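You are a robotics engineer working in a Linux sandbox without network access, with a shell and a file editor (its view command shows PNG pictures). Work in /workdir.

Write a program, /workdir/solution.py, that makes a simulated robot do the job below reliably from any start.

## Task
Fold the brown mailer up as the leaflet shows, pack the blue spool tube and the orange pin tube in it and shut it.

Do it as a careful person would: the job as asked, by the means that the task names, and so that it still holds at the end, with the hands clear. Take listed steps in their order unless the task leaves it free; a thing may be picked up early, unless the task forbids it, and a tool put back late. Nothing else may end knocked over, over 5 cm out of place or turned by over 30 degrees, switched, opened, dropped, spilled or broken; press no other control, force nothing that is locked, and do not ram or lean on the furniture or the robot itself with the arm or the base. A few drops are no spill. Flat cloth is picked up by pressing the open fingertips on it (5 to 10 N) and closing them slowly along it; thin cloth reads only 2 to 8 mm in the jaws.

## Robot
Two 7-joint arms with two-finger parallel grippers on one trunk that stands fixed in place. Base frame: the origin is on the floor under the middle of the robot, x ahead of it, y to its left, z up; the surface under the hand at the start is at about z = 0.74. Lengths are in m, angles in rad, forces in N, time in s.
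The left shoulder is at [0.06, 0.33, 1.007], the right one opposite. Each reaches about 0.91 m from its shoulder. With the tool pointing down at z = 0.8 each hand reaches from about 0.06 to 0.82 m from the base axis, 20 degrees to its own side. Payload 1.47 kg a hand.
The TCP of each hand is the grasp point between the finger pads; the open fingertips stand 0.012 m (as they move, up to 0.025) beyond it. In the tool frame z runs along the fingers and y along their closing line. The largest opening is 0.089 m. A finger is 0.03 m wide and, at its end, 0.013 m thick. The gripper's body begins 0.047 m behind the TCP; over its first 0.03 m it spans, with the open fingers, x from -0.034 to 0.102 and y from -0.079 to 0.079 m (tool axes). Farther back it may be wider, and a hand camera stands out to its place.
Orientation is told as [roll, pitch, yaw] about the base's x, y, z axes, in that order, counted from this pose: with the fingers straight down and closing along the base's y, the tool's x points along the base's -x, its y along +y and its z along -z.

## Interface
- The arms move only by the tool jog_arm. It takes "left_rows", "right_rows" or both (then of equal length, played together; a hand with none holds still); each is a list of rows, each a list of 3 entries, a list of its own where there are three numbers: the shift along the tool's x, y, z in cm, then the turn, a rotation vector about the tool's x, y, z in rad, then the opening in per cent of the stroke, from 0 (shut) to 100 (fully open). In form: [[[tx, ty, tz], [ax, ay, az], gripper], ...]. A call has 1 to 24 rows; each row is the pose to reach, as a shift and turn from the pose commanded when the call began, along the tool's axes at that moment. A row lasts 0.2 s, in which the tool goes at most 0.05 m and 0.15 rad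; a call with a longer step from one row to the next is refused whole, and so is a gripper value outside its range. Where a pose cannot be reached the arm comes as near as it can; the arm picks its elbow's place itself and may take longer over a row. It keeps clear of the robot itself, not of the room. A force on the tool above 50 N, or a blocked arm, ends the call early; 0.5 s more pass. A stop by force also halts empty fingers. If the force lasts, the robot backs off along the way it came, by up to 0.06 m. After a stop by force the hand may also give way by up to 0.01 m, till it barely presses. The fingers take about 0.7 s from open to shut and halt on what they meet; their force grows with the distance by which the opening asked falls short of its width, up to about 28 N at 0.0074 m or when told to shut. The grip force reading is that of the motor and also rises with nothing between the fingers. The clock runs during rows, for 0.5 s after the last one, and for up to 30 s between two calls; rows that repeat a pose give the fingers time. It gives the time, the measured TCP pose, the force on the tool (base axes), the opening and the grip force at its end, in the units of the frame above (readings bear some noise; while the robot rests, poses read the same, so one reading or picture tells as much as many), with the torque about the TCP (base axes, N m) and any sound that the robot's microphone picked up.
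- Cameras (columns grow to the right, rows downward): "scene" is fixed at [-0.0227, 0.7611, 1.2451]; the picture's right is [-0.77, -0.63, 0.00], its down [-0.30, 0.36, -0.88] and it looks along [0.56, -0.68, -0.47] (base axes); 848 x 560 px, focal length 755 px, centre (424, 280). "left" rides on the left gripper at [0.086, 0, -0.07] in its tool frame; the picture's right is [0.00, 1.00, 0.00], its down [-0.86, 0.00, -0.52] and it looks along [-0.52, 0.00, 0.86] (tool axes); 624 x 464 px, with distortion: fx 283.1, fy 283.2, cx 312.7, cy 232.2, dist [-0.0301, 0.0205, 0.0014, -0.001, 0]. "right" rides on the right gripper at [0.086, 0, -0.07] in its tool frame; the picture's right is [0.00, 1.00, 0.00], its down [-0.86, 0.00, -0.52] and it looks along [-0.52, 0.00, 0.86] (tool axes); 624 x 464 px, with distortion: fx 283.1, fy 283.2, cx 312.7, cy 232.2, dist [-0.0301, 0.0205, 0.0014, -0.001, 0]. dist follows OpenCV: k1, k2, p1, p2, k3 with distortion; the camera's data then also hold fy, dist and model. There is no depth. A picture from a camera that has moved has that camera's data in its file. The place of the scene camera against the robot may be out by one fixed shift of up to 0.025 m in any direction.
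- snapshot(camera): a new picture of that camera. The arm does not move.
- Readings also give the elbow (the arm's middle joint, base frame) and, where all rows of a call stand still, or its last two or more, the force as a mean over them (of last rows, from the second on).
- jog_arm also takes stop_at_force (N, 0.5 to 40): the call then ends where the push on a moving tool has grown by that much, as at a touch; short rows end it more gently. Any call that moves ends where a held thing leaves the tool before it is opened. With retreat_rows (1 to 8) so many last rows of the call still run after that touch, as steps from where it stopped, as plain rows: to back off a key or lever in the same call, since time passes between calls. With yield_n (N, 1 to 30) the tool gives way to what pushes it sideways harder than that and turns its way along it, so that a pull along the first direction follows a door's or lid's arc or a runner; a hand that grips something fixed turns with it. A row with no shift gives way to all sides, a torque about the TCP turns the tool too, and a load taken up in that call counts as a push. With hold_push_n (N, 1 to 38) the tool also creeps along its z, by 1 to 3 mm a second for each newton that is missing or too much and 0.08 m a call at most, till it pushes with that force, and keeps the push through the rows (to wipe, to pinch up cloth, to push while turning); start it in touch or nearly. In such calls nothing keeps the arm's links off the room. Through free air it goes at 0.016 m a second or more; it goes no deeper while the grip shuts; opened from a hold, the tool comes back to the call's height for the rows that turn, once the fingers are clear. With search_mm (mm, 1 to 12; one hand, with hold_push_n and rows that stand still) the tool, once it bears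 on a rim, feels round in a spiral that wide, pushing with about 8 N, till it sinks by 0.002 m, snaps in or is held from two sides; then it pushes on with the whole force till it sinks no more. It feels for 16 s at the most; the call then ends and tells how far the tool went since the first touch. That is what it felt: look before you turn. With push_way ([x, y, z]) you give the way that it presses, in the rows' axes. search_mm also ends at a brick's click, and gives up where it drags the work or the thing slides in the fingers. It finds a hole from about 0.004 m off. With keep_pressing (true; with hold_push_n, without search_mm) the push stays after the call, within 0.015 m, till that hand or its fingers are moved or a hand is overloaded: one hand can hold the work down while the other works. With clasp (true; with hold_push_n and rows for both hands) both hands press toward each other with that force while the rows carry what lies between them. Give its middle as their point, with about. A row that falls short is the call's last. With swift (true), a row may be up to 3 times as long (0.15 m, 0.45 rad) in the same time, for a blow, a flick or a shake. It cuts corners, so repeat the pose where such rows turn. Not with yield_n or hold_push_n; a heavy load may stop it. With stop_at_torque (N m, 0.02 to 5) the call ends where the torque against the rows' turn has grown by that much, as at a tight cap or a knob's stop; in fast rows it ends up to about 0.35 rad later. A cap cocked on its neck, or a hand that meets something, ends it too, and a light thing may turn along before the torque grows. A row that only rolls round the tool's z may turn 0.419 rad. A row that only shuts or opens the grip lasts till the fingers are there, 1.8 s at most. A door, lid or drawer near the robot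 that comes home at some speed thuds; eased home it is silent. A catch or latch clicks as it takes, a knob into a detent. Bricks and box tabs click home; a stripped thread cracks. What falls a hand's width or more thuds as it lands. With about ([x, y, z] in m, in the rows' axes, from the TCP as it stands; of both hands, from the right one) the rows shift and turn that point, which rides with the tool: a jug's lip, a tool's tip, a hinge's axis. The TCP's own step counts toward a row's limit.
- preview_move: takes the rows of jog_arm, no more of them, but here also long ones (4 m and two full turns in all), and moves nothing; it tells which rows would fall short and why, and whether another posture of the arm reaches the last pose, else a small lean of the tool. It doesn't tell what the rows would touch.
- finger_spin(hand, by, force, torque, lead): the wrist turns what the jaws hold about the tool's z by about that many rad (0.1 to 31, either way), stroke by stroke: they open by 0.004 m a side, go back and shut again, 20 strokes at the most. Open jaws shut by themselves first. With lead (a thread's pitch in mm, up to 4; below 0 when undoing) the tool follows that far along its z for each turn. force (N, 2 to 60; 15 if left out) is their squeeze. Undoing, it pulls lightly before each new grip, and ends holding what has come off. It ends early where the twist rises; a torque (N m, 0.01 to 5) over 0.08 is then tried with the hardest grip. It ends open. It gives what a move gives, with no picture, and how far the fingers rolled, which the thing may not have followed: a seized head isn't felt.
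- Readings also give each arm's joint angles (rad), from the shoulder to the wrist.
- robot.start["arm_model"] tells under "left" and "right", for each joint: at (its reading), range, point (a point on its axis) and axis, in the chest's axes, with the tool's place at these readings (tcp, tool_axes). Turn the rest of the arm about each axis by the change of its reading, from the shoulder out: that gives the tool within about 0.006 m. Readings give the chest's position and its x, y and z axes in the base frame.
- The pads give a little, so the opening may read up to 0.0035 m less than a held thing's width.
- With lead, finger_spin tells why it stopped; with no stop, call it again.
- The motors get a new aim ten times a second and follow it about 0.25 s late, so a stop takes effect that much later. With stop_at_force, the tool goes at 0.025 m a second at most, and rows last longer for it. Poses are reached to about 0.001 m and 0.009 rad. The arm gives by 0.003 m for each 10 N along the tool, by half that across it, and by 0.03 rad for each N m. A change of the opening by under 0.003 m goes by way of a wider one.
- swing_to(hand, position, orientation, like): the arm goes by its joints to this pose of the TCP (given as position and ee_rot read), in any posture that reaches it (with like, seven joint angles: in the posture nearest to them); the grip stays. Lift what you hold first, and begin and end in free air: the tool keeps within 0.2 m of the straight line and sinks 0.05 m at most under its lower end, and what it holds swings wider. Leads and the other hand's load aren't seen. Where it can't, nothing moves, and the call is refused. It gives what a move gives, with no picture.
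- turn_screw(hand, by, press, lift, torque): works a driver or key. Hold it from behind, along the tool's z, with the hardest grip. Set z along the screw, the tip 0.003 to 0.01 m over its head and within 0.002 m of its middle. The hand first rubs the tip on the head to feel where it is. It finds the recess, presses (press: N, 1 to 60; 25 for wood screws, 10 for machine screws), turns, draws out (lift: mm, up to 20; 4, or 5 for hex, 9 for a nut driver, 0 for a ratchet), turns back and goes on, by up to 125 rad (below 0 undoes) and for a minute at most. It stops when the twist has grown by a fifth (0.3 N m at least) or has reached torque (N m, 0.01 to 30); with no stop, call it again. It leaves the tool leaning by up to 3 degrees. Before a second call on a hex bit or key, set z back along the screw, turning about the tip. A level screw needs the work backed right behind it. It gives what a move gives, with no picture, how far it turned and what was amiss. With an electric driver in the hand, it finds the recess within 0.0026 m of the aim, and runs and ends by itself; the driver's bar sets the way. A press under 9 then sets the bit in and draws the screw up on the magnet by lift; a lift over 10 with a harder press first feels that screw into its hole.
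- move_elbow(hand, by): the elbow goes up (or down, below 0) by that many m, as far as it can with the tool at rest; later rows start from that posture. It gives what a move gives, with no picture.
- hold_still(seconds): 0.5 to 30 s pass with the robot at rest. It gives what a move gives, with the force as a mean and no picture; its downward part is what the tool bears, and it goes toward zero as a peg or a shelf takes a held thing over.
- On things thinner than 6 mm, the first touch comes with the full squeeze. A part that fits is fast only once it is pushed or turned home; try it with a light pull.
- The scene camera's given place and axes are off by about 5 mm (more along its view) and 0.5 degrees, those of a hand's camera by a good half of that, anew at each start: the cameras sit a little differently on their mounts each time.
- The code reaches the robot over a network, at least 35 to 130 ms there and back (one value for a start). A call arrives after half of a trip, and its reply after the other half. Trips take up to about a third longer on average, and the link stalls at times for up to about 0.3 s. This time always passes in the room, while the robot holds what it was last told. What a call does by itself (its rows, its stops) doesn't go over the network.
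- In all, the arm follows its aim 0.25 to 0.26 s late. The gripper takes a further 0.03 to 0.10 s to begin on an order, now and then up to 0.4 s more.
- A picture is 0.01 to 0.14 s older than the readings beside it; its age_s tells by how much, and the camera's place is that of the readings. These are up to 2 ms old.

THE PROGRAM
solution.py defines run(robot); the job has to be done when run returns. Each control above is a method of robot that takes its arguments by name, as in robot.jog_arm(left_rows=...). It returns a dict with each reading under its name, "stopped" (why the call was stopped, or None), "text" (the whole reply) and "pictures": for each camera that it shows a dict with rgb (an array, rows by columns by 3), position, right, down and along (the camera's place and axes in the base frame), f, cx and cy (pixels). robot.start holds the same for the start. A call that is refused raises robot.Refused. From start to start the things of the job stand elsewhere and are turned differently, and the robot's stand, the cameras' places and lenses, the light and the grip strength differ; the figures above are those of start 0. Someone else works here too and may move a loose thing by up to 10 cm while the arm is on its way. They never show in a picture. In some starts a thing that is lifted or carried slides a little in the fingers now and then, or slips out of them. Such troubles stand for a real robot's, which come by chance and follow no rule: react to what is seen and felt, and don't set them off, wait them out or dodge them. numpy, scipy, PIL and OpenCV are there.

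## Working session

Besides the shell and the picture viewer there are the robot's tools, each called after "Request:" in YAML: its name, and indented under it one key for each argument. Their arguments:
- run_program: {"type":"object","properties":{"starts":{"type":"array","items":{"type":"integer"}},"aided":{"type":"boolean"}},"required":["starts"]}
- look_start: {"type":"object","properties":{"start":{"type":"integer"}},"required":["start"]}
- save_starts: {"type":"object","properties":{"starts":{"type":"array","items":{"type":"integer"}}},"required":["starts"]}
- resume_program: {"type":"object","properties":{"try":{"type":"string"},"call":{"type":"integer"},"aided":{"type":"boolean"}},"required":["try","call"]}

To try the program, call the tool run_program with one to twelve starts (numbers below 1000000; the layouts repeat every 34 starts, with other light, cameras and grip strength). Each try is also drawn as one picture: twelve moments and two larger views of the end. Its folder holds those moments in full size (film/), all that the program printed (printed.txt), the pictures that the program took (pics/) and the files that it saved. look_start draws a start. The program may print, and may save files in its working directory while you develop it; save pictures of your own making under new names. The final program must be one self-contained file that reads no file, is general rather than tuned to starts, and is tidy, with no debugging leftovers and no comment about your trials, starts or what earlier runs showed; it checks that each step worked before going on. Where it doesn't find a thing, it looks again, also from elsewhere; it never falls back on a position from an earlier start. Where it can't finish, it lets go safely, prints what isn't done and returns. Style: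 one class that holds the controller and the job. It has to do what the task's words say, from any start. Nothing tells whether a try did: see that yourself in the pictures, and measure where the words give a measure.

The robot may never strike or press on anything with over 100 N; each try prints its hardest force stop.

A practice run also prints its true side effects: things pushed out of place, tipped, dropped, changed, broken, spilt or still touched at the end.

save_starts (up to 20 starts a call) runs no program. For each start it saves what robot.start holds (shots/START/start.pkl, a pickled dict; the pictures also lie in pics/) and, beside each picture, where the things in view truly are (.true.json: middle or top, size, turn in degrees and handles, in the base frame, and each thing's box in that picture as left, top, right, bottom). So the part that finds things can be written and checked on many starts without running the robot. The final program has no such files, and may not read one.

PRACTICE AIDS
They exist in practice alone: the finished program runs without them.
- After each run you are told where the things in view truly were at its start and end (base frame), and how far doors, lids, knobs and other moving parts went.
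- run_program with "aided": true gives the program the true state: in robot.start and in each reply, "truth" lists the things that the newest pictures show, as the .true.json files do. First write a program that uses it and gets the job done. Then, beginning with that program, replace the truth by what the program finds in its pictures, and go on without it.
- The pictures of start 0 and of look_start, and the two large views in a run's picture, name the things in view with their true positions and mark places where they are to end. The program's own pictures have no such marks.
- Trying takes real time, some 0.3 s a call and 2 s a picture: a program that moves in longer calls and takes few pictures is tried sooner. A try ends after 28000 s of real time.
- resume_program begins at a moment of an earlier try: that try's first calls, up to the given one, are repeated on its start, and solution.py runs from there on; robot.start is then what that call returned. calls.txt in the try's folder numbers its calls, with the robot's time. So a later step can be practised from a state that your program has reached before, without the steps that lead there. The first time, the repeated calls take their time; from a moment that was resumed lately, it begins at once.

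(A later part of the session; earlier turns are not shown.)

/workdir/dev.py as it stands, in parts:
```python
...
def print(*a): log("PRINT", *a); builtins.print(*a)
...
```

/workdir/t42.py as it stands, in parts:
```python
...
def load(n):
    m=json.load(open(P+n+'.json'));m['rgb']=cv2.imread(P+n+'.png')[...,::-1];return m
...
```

View /workdir/view/p86.png

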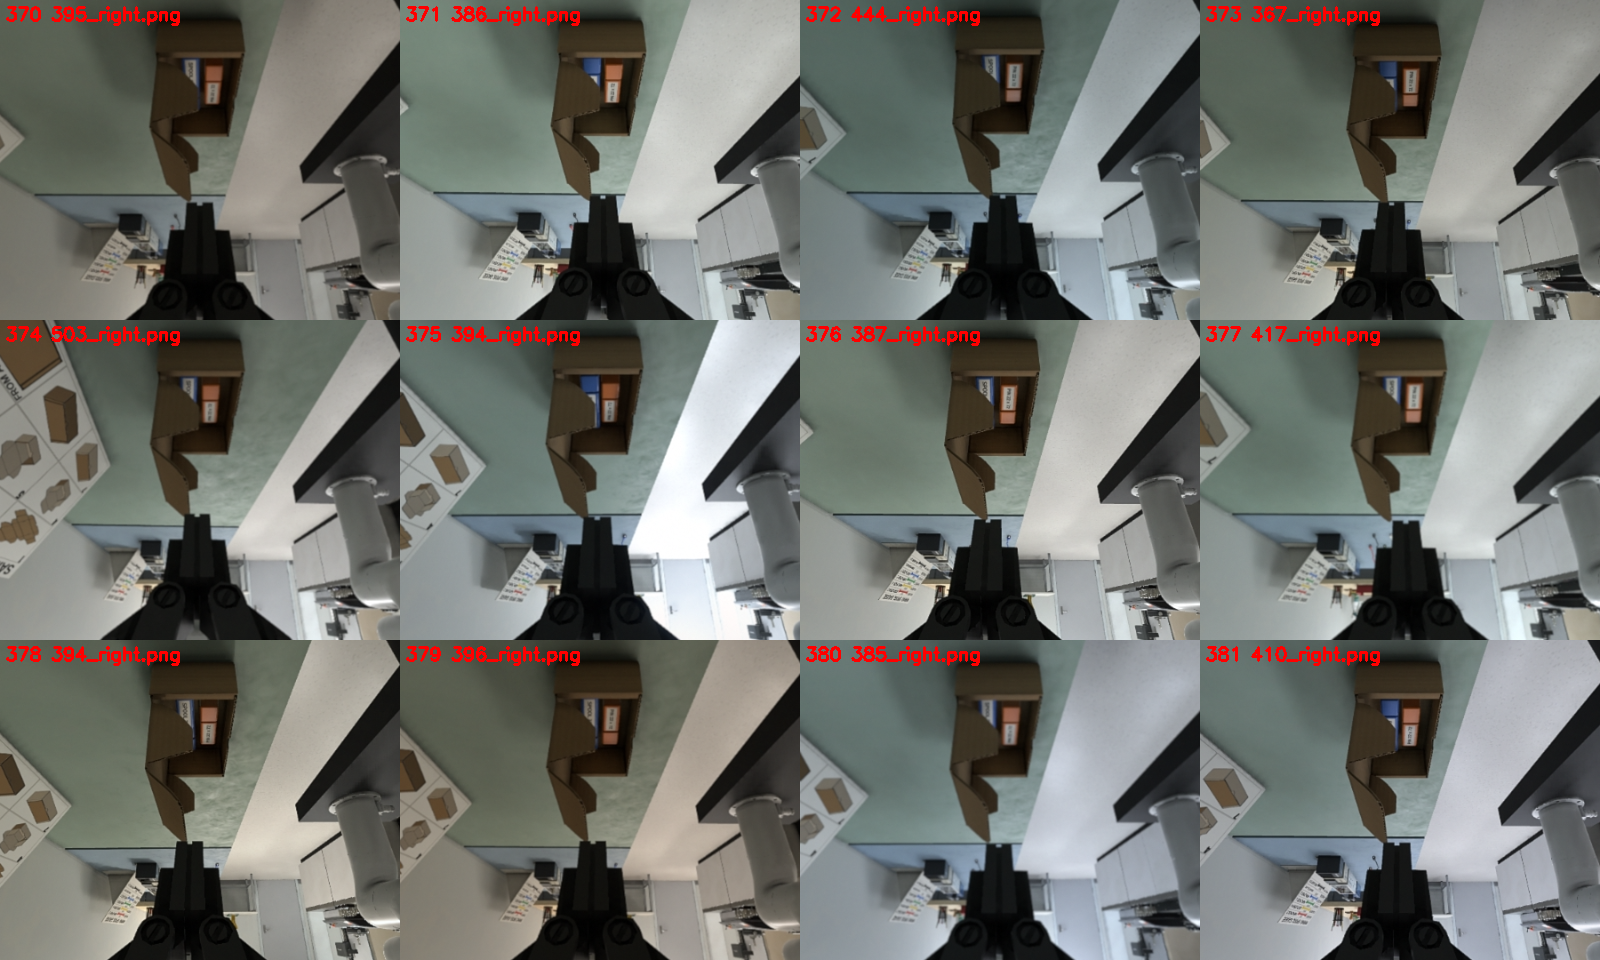

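View /workdir/view/e86.png

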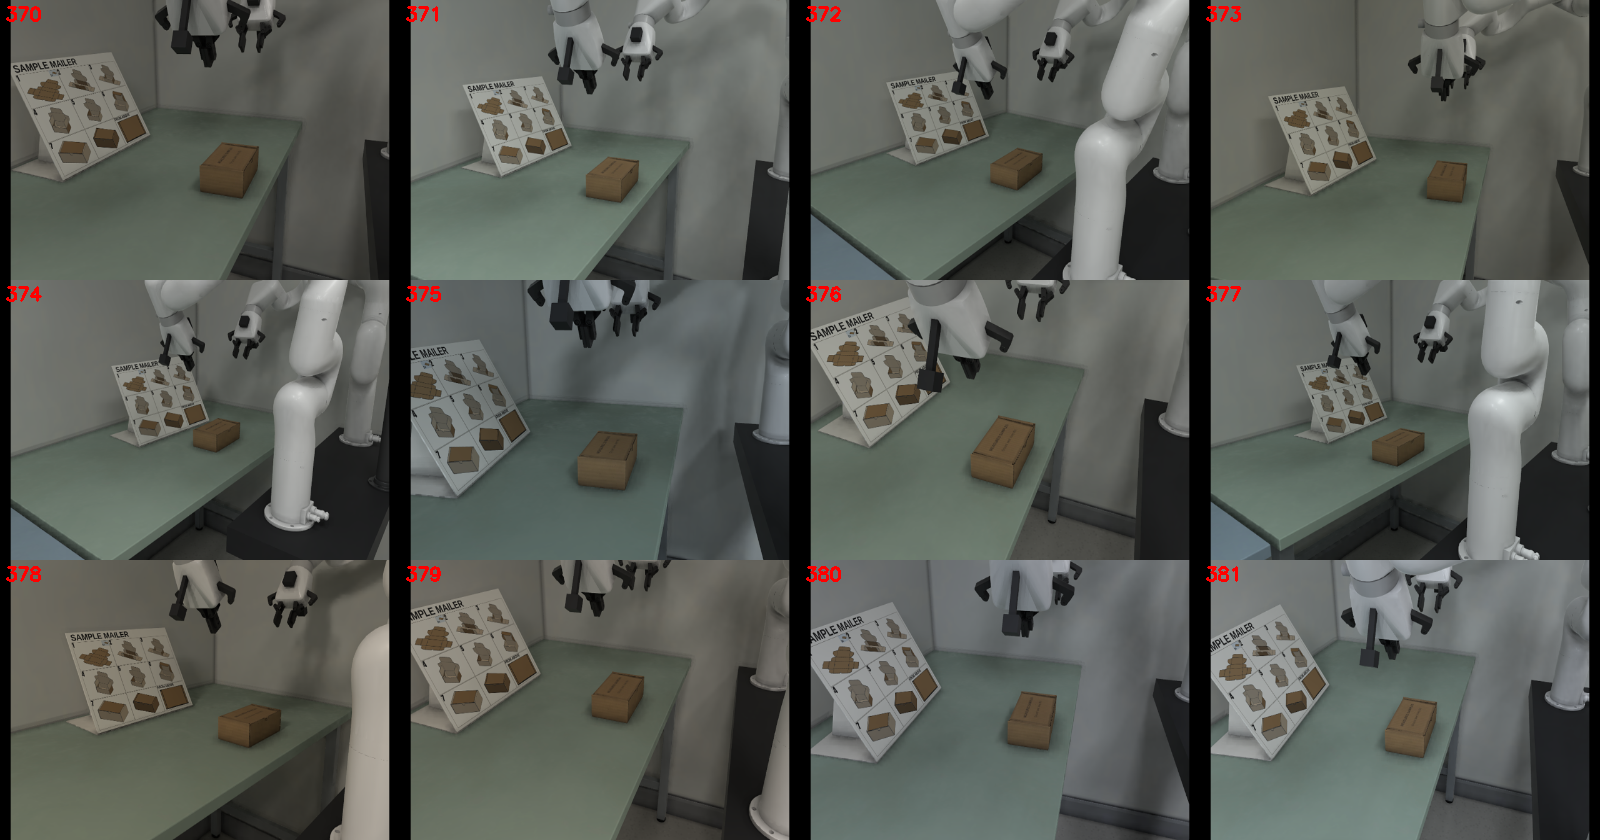

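```bash
cd /workdir; cat > v87.py <<'E'
import os,glob,cv2,numpy as np
def groups(run,s):
    P=sorted((int(os.path.basename(p).split('_')[0]),p) for p in glob.glob(f'runs/{run}_start{s}/pics/*.png'))
    G=[];last=-5
    for n,p in P:
        if n-last>1:G.append([])
        G[-1].append(p);last=n
    return G
def key(g):return ''.join(os.path.basename(p).split('_')[1][0] for p in g)
def tile(p,s):
    a=cv2.resize(cv2.imread(p),(320,230));cv2.putText(a,f'{s} {os.path.basename(p)[:-4]}',(5,18),0,.55,(0,0,255),2);return a
rows=[]
for run,s in (('085',365),('085',366),('086',379)):
    G=groups(run,s);K=[key(g) for g in G]
    i=[j for j in range(20,len(K)-1) if K[j]=='l' and K[j-1]=='lrs'][0]
    end=[j for j in range(i,len(K)) if K[j]=='r'][0]
    T=[]
    for j in range(i-1,end):
        if K[j] in('rs','lrs'):T.append(tile(G[j][-1],s))
        elif K[j]=='l' and s==379:T.append(tile(G[j][0],s))
    while len(T)%5:T.append(T[0]*0)
    rows+= [np.hstack(T[k:k+5]) for k in range(0,len(T),5)]
cv2.imwrite('view/s87.png',np.vstack(rows))
G=groups('086',377)
T=[tile(g[0],377) for g in G[6:12]]
cv2.imwrite('view/s88.png',np.vstack([np.hstack(T[:3]),np.hstack(T[3:])]))
E
python3 v87.py; sed -n 12,62p runs/086_start377/calls.txt | tr '\n' ';'; grep -n "def park" -A42 solution.py
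```

```text
12 19.9 s jog_arm;13 20.0 s snapshot;14 21.4 s jog_arm;15 21.5 s snapshot;16 22.7 s jog_arm;17 24.4 s jog_arm;18 27.1 s jog_arm;19 29.2 s jog_arm;20 31.5 s swing_to;21 32.9 s jog_arm;22 34.1 s jog_arm;23 35.9 s jog_arm;24 37.2 s jog_arm;25 37.3 s snapshot;26 38.9 s swing_to;27 40.1 s jog_arm;28 40.2 s snapshot;29 41.8 s jog_arm;30 41.8 s snapshot;31 43.2 s jog_arm;32 44.8 s jog_arm;33 46.9 s jog_arm;34 48.5 s jog_arm;35 49.2 s jog_arm;36 51.6 s jog_arm;37 52.8 s jog_arm;38 52.8 s snapshot;39 54.6 s swing_to;40 55.8 s jog_arm;41 55.8 s snapshot;42 57.5 s jog_arm;43 57.5 s snapshot;44 58.8 s jog_arm;45 60.4 s jog_arm;46 62.4 s jog_arm;47 63.9 s jog_arm;48 65.3 s swing_to;49 66.7 s jog_arm;50 67.8 s jog_arm;51 69.8 s jog_arm;52 71.0 s jog_arm;53 71.0 s snapshot;54 72.8 s swing_to;55 75.0 s swing_to;56 77.2 s jog_arm;57 78.7 s jog_arm;58 81.9 s jog_arm;59 83.5 s jog_arm;60 83.6 s snapshot;61 83.7 s snapshot;62 83.9 s snapshot;964:    def parking_place(self, tube):
965-        """The nearest place where a tube, pointing ahead, is out of the way and easy to reach."""
966-        bad = grown(self.needed_room(), 50, tube.length / 2 + 35) | grown(1 - self.clear, 60, tube.length / 2 + 25)
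967-        if tube.hand == "right":
968-            bad |= GRID[..., 0] > self.sides[1] - 105
969-        distance = np.linalg.norm(GRID[..., :2] - shoulder(tube.hand), axis=2)
970-        cost = np.linalg.norm(GRID[..., :2] - self.tubes[tube.name][:2], axis=2)
971-        cost += 2 * np.maximum(0, self.edge + 130 - GRID[..., 1])
972-        cost[(bad > 0) | (distance > 670) | (distance < 340) | (GRID[..., 0] * shoulder(tube.hand)[0] < 0)] = np.inf
973-        if np.isinf(cost.min()):
974-            raise Unfinished(f"there is no room to put the {tube.name} aside")
975-        return GRID[np.unravel_index(cost.argmin(), cost.shape)]
976-
977:    def park(self, tube):
978-        """Move a tube that lies in the way, or too far off for an upright hand."""
979-        def done():
980-            return not self.in_the_way(tube) and np.linalg.norm(self.tubes[tube.name][:2] - shoulder(tube.hand)) < 690
981-
982-        def step():
983-            goal = self.parking_place(tube)
984-            held = self.pick(tube, by_ends=False)
985-            pitch = np.degrees(np.arcsin(tcp(held)[1][2, 0]))
986-            down = pose((goal[0], goal[1], held[2] + 1), (0, -pitch), 90, held[6])
987-            self.swing(tube.hand, raised(down, 55))
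988-            self.set_down(tube, [raised(down, 15)], down, 50)
989-            self.jog({tube.hand: [raised(self.aimed[tube.hand], 110)]})
990-
991-        def check():
992-            self.tubes[tube.name] = self.find_tube(tube, [self.view(tube.hand)])
993-
994-        self.achieve(f"the {tube.name} is in the way", done, step, check, 7)
995-
996-    def free_blank(self):
997-        """Pry the blank loose if its flap is caught under the leaflet. Each try begins with both at rest."""
998-        def step():
999-            self.pry(extra=np.clip(-self.against_foot(first_foot)[1], 0, 25))
1000-
1001-        def check():
1002-            for _ in range(5):
1003-                before = vec(self.sunk(), self.state[2])
1004-                self.survey()
1005-                if self.flap_in_the_open() or (abs(before - (self.sunk(), self.state[2])) < (4, 1.5)).all():
1006-                    return
1007-
1008-        first_foot = self.foot.mean(0)
1009-        if self.wedged():
1010-            check()
1011-            self.achieve("the blank is caught under the leaflet", self.flap_in_the_open, step, check, 9)
1012-
1013-    def pry(self, extra):
1014-        """Draw a wedged blank out by both its wings, and the leaflet back toward its place by extra.
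1015-
1016-        The fingers slide in as wedges between the wings and the leaflet's board. Then the hands rock
1017-        upright, so that their sides hold the board back while the fingers draw on.
1018-        """
1019-        self.side = "left"
```

View /workdir/view/s87.png

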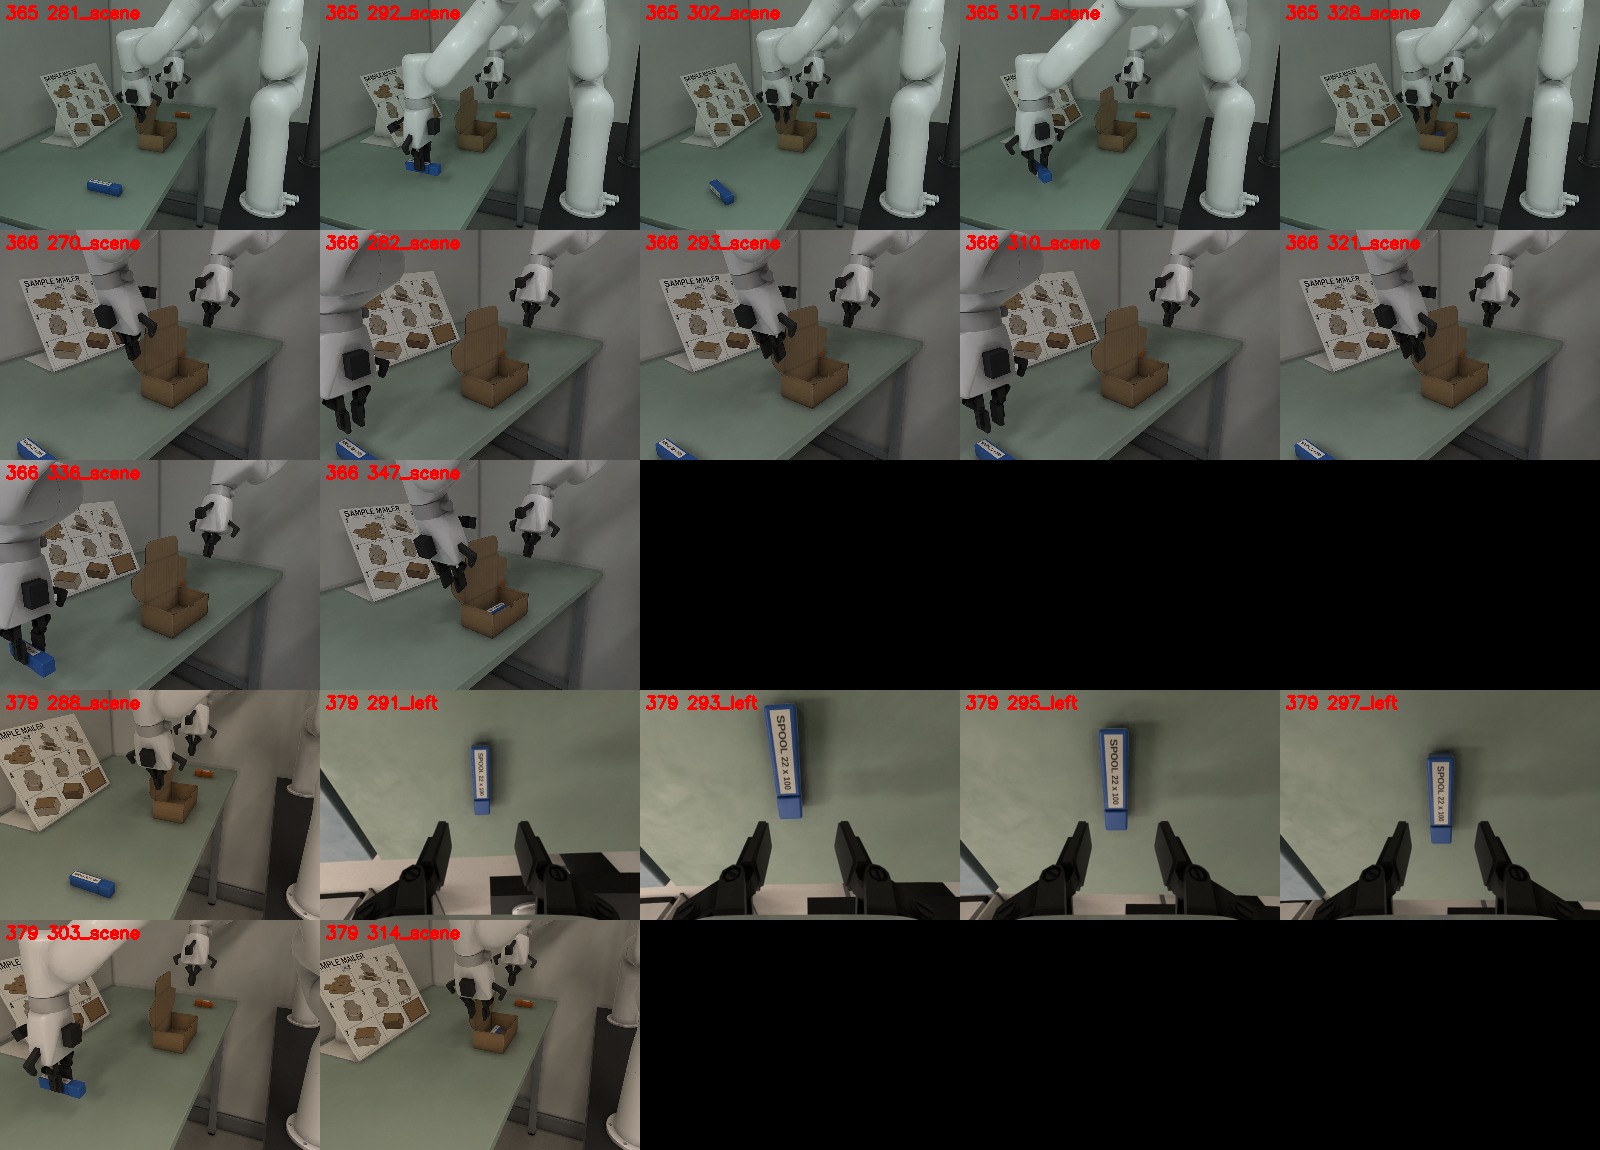

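View /workdir/view/s88.png

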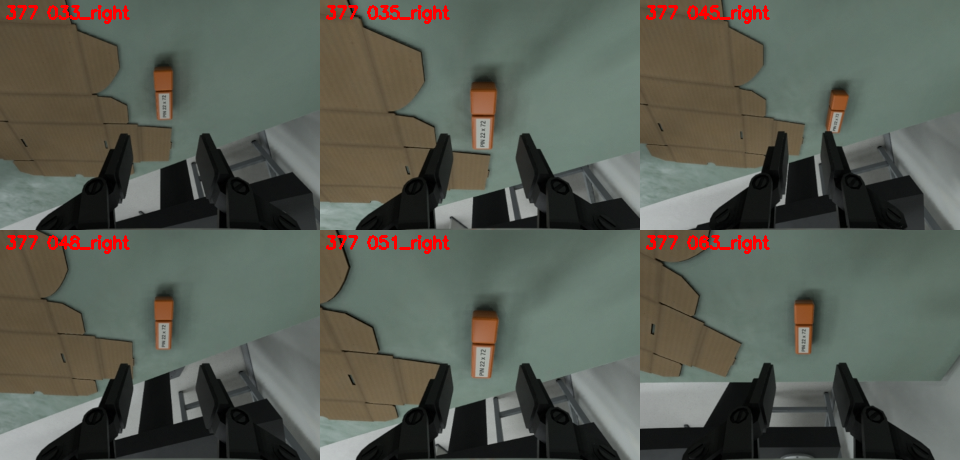

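Request:
save_starts:
  starts: [362,374]

```text
shots/362: start.pkl, pics/000_scene.true.json, pics/000_right.true.json, pics/000_left.true.json
shots/374: start.pkl, pics/000_scene.true.json, pics/000_right.true.json, pics/000_left.true.json
```

View /workdir/runs/086_start374/film.png

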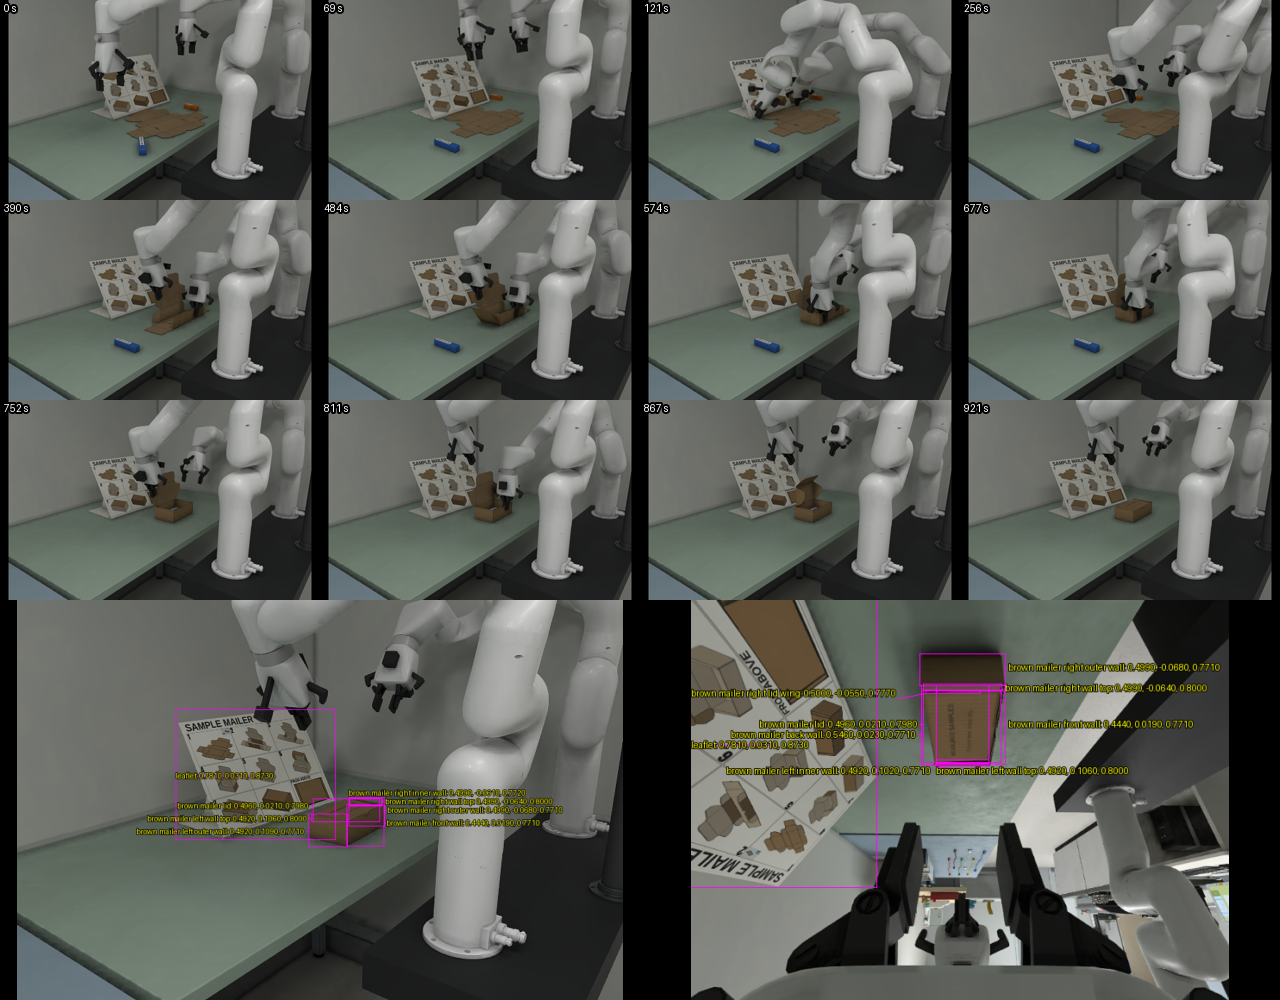

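```bash
cd /workdir; python3 - <<'E'
import json,glob
for s in (362,374):
    for f in glob.glob(f'shots/{s}/pics/*.true.json'):
        d=json.load(open(f))
        items=d if isinstance(d,list) else next(v for v in d.values() if isinstance(v,list))
        for t in items:
            if 'leaflet' in json.dumps(t): print(s,f.split('/')[-1],json.dumps(t)[:220])
E
cmp solution.py final_085.py && cmp solution.py runs/086_start381/solution.py && echo unchanged
```

```text
unchanged
```

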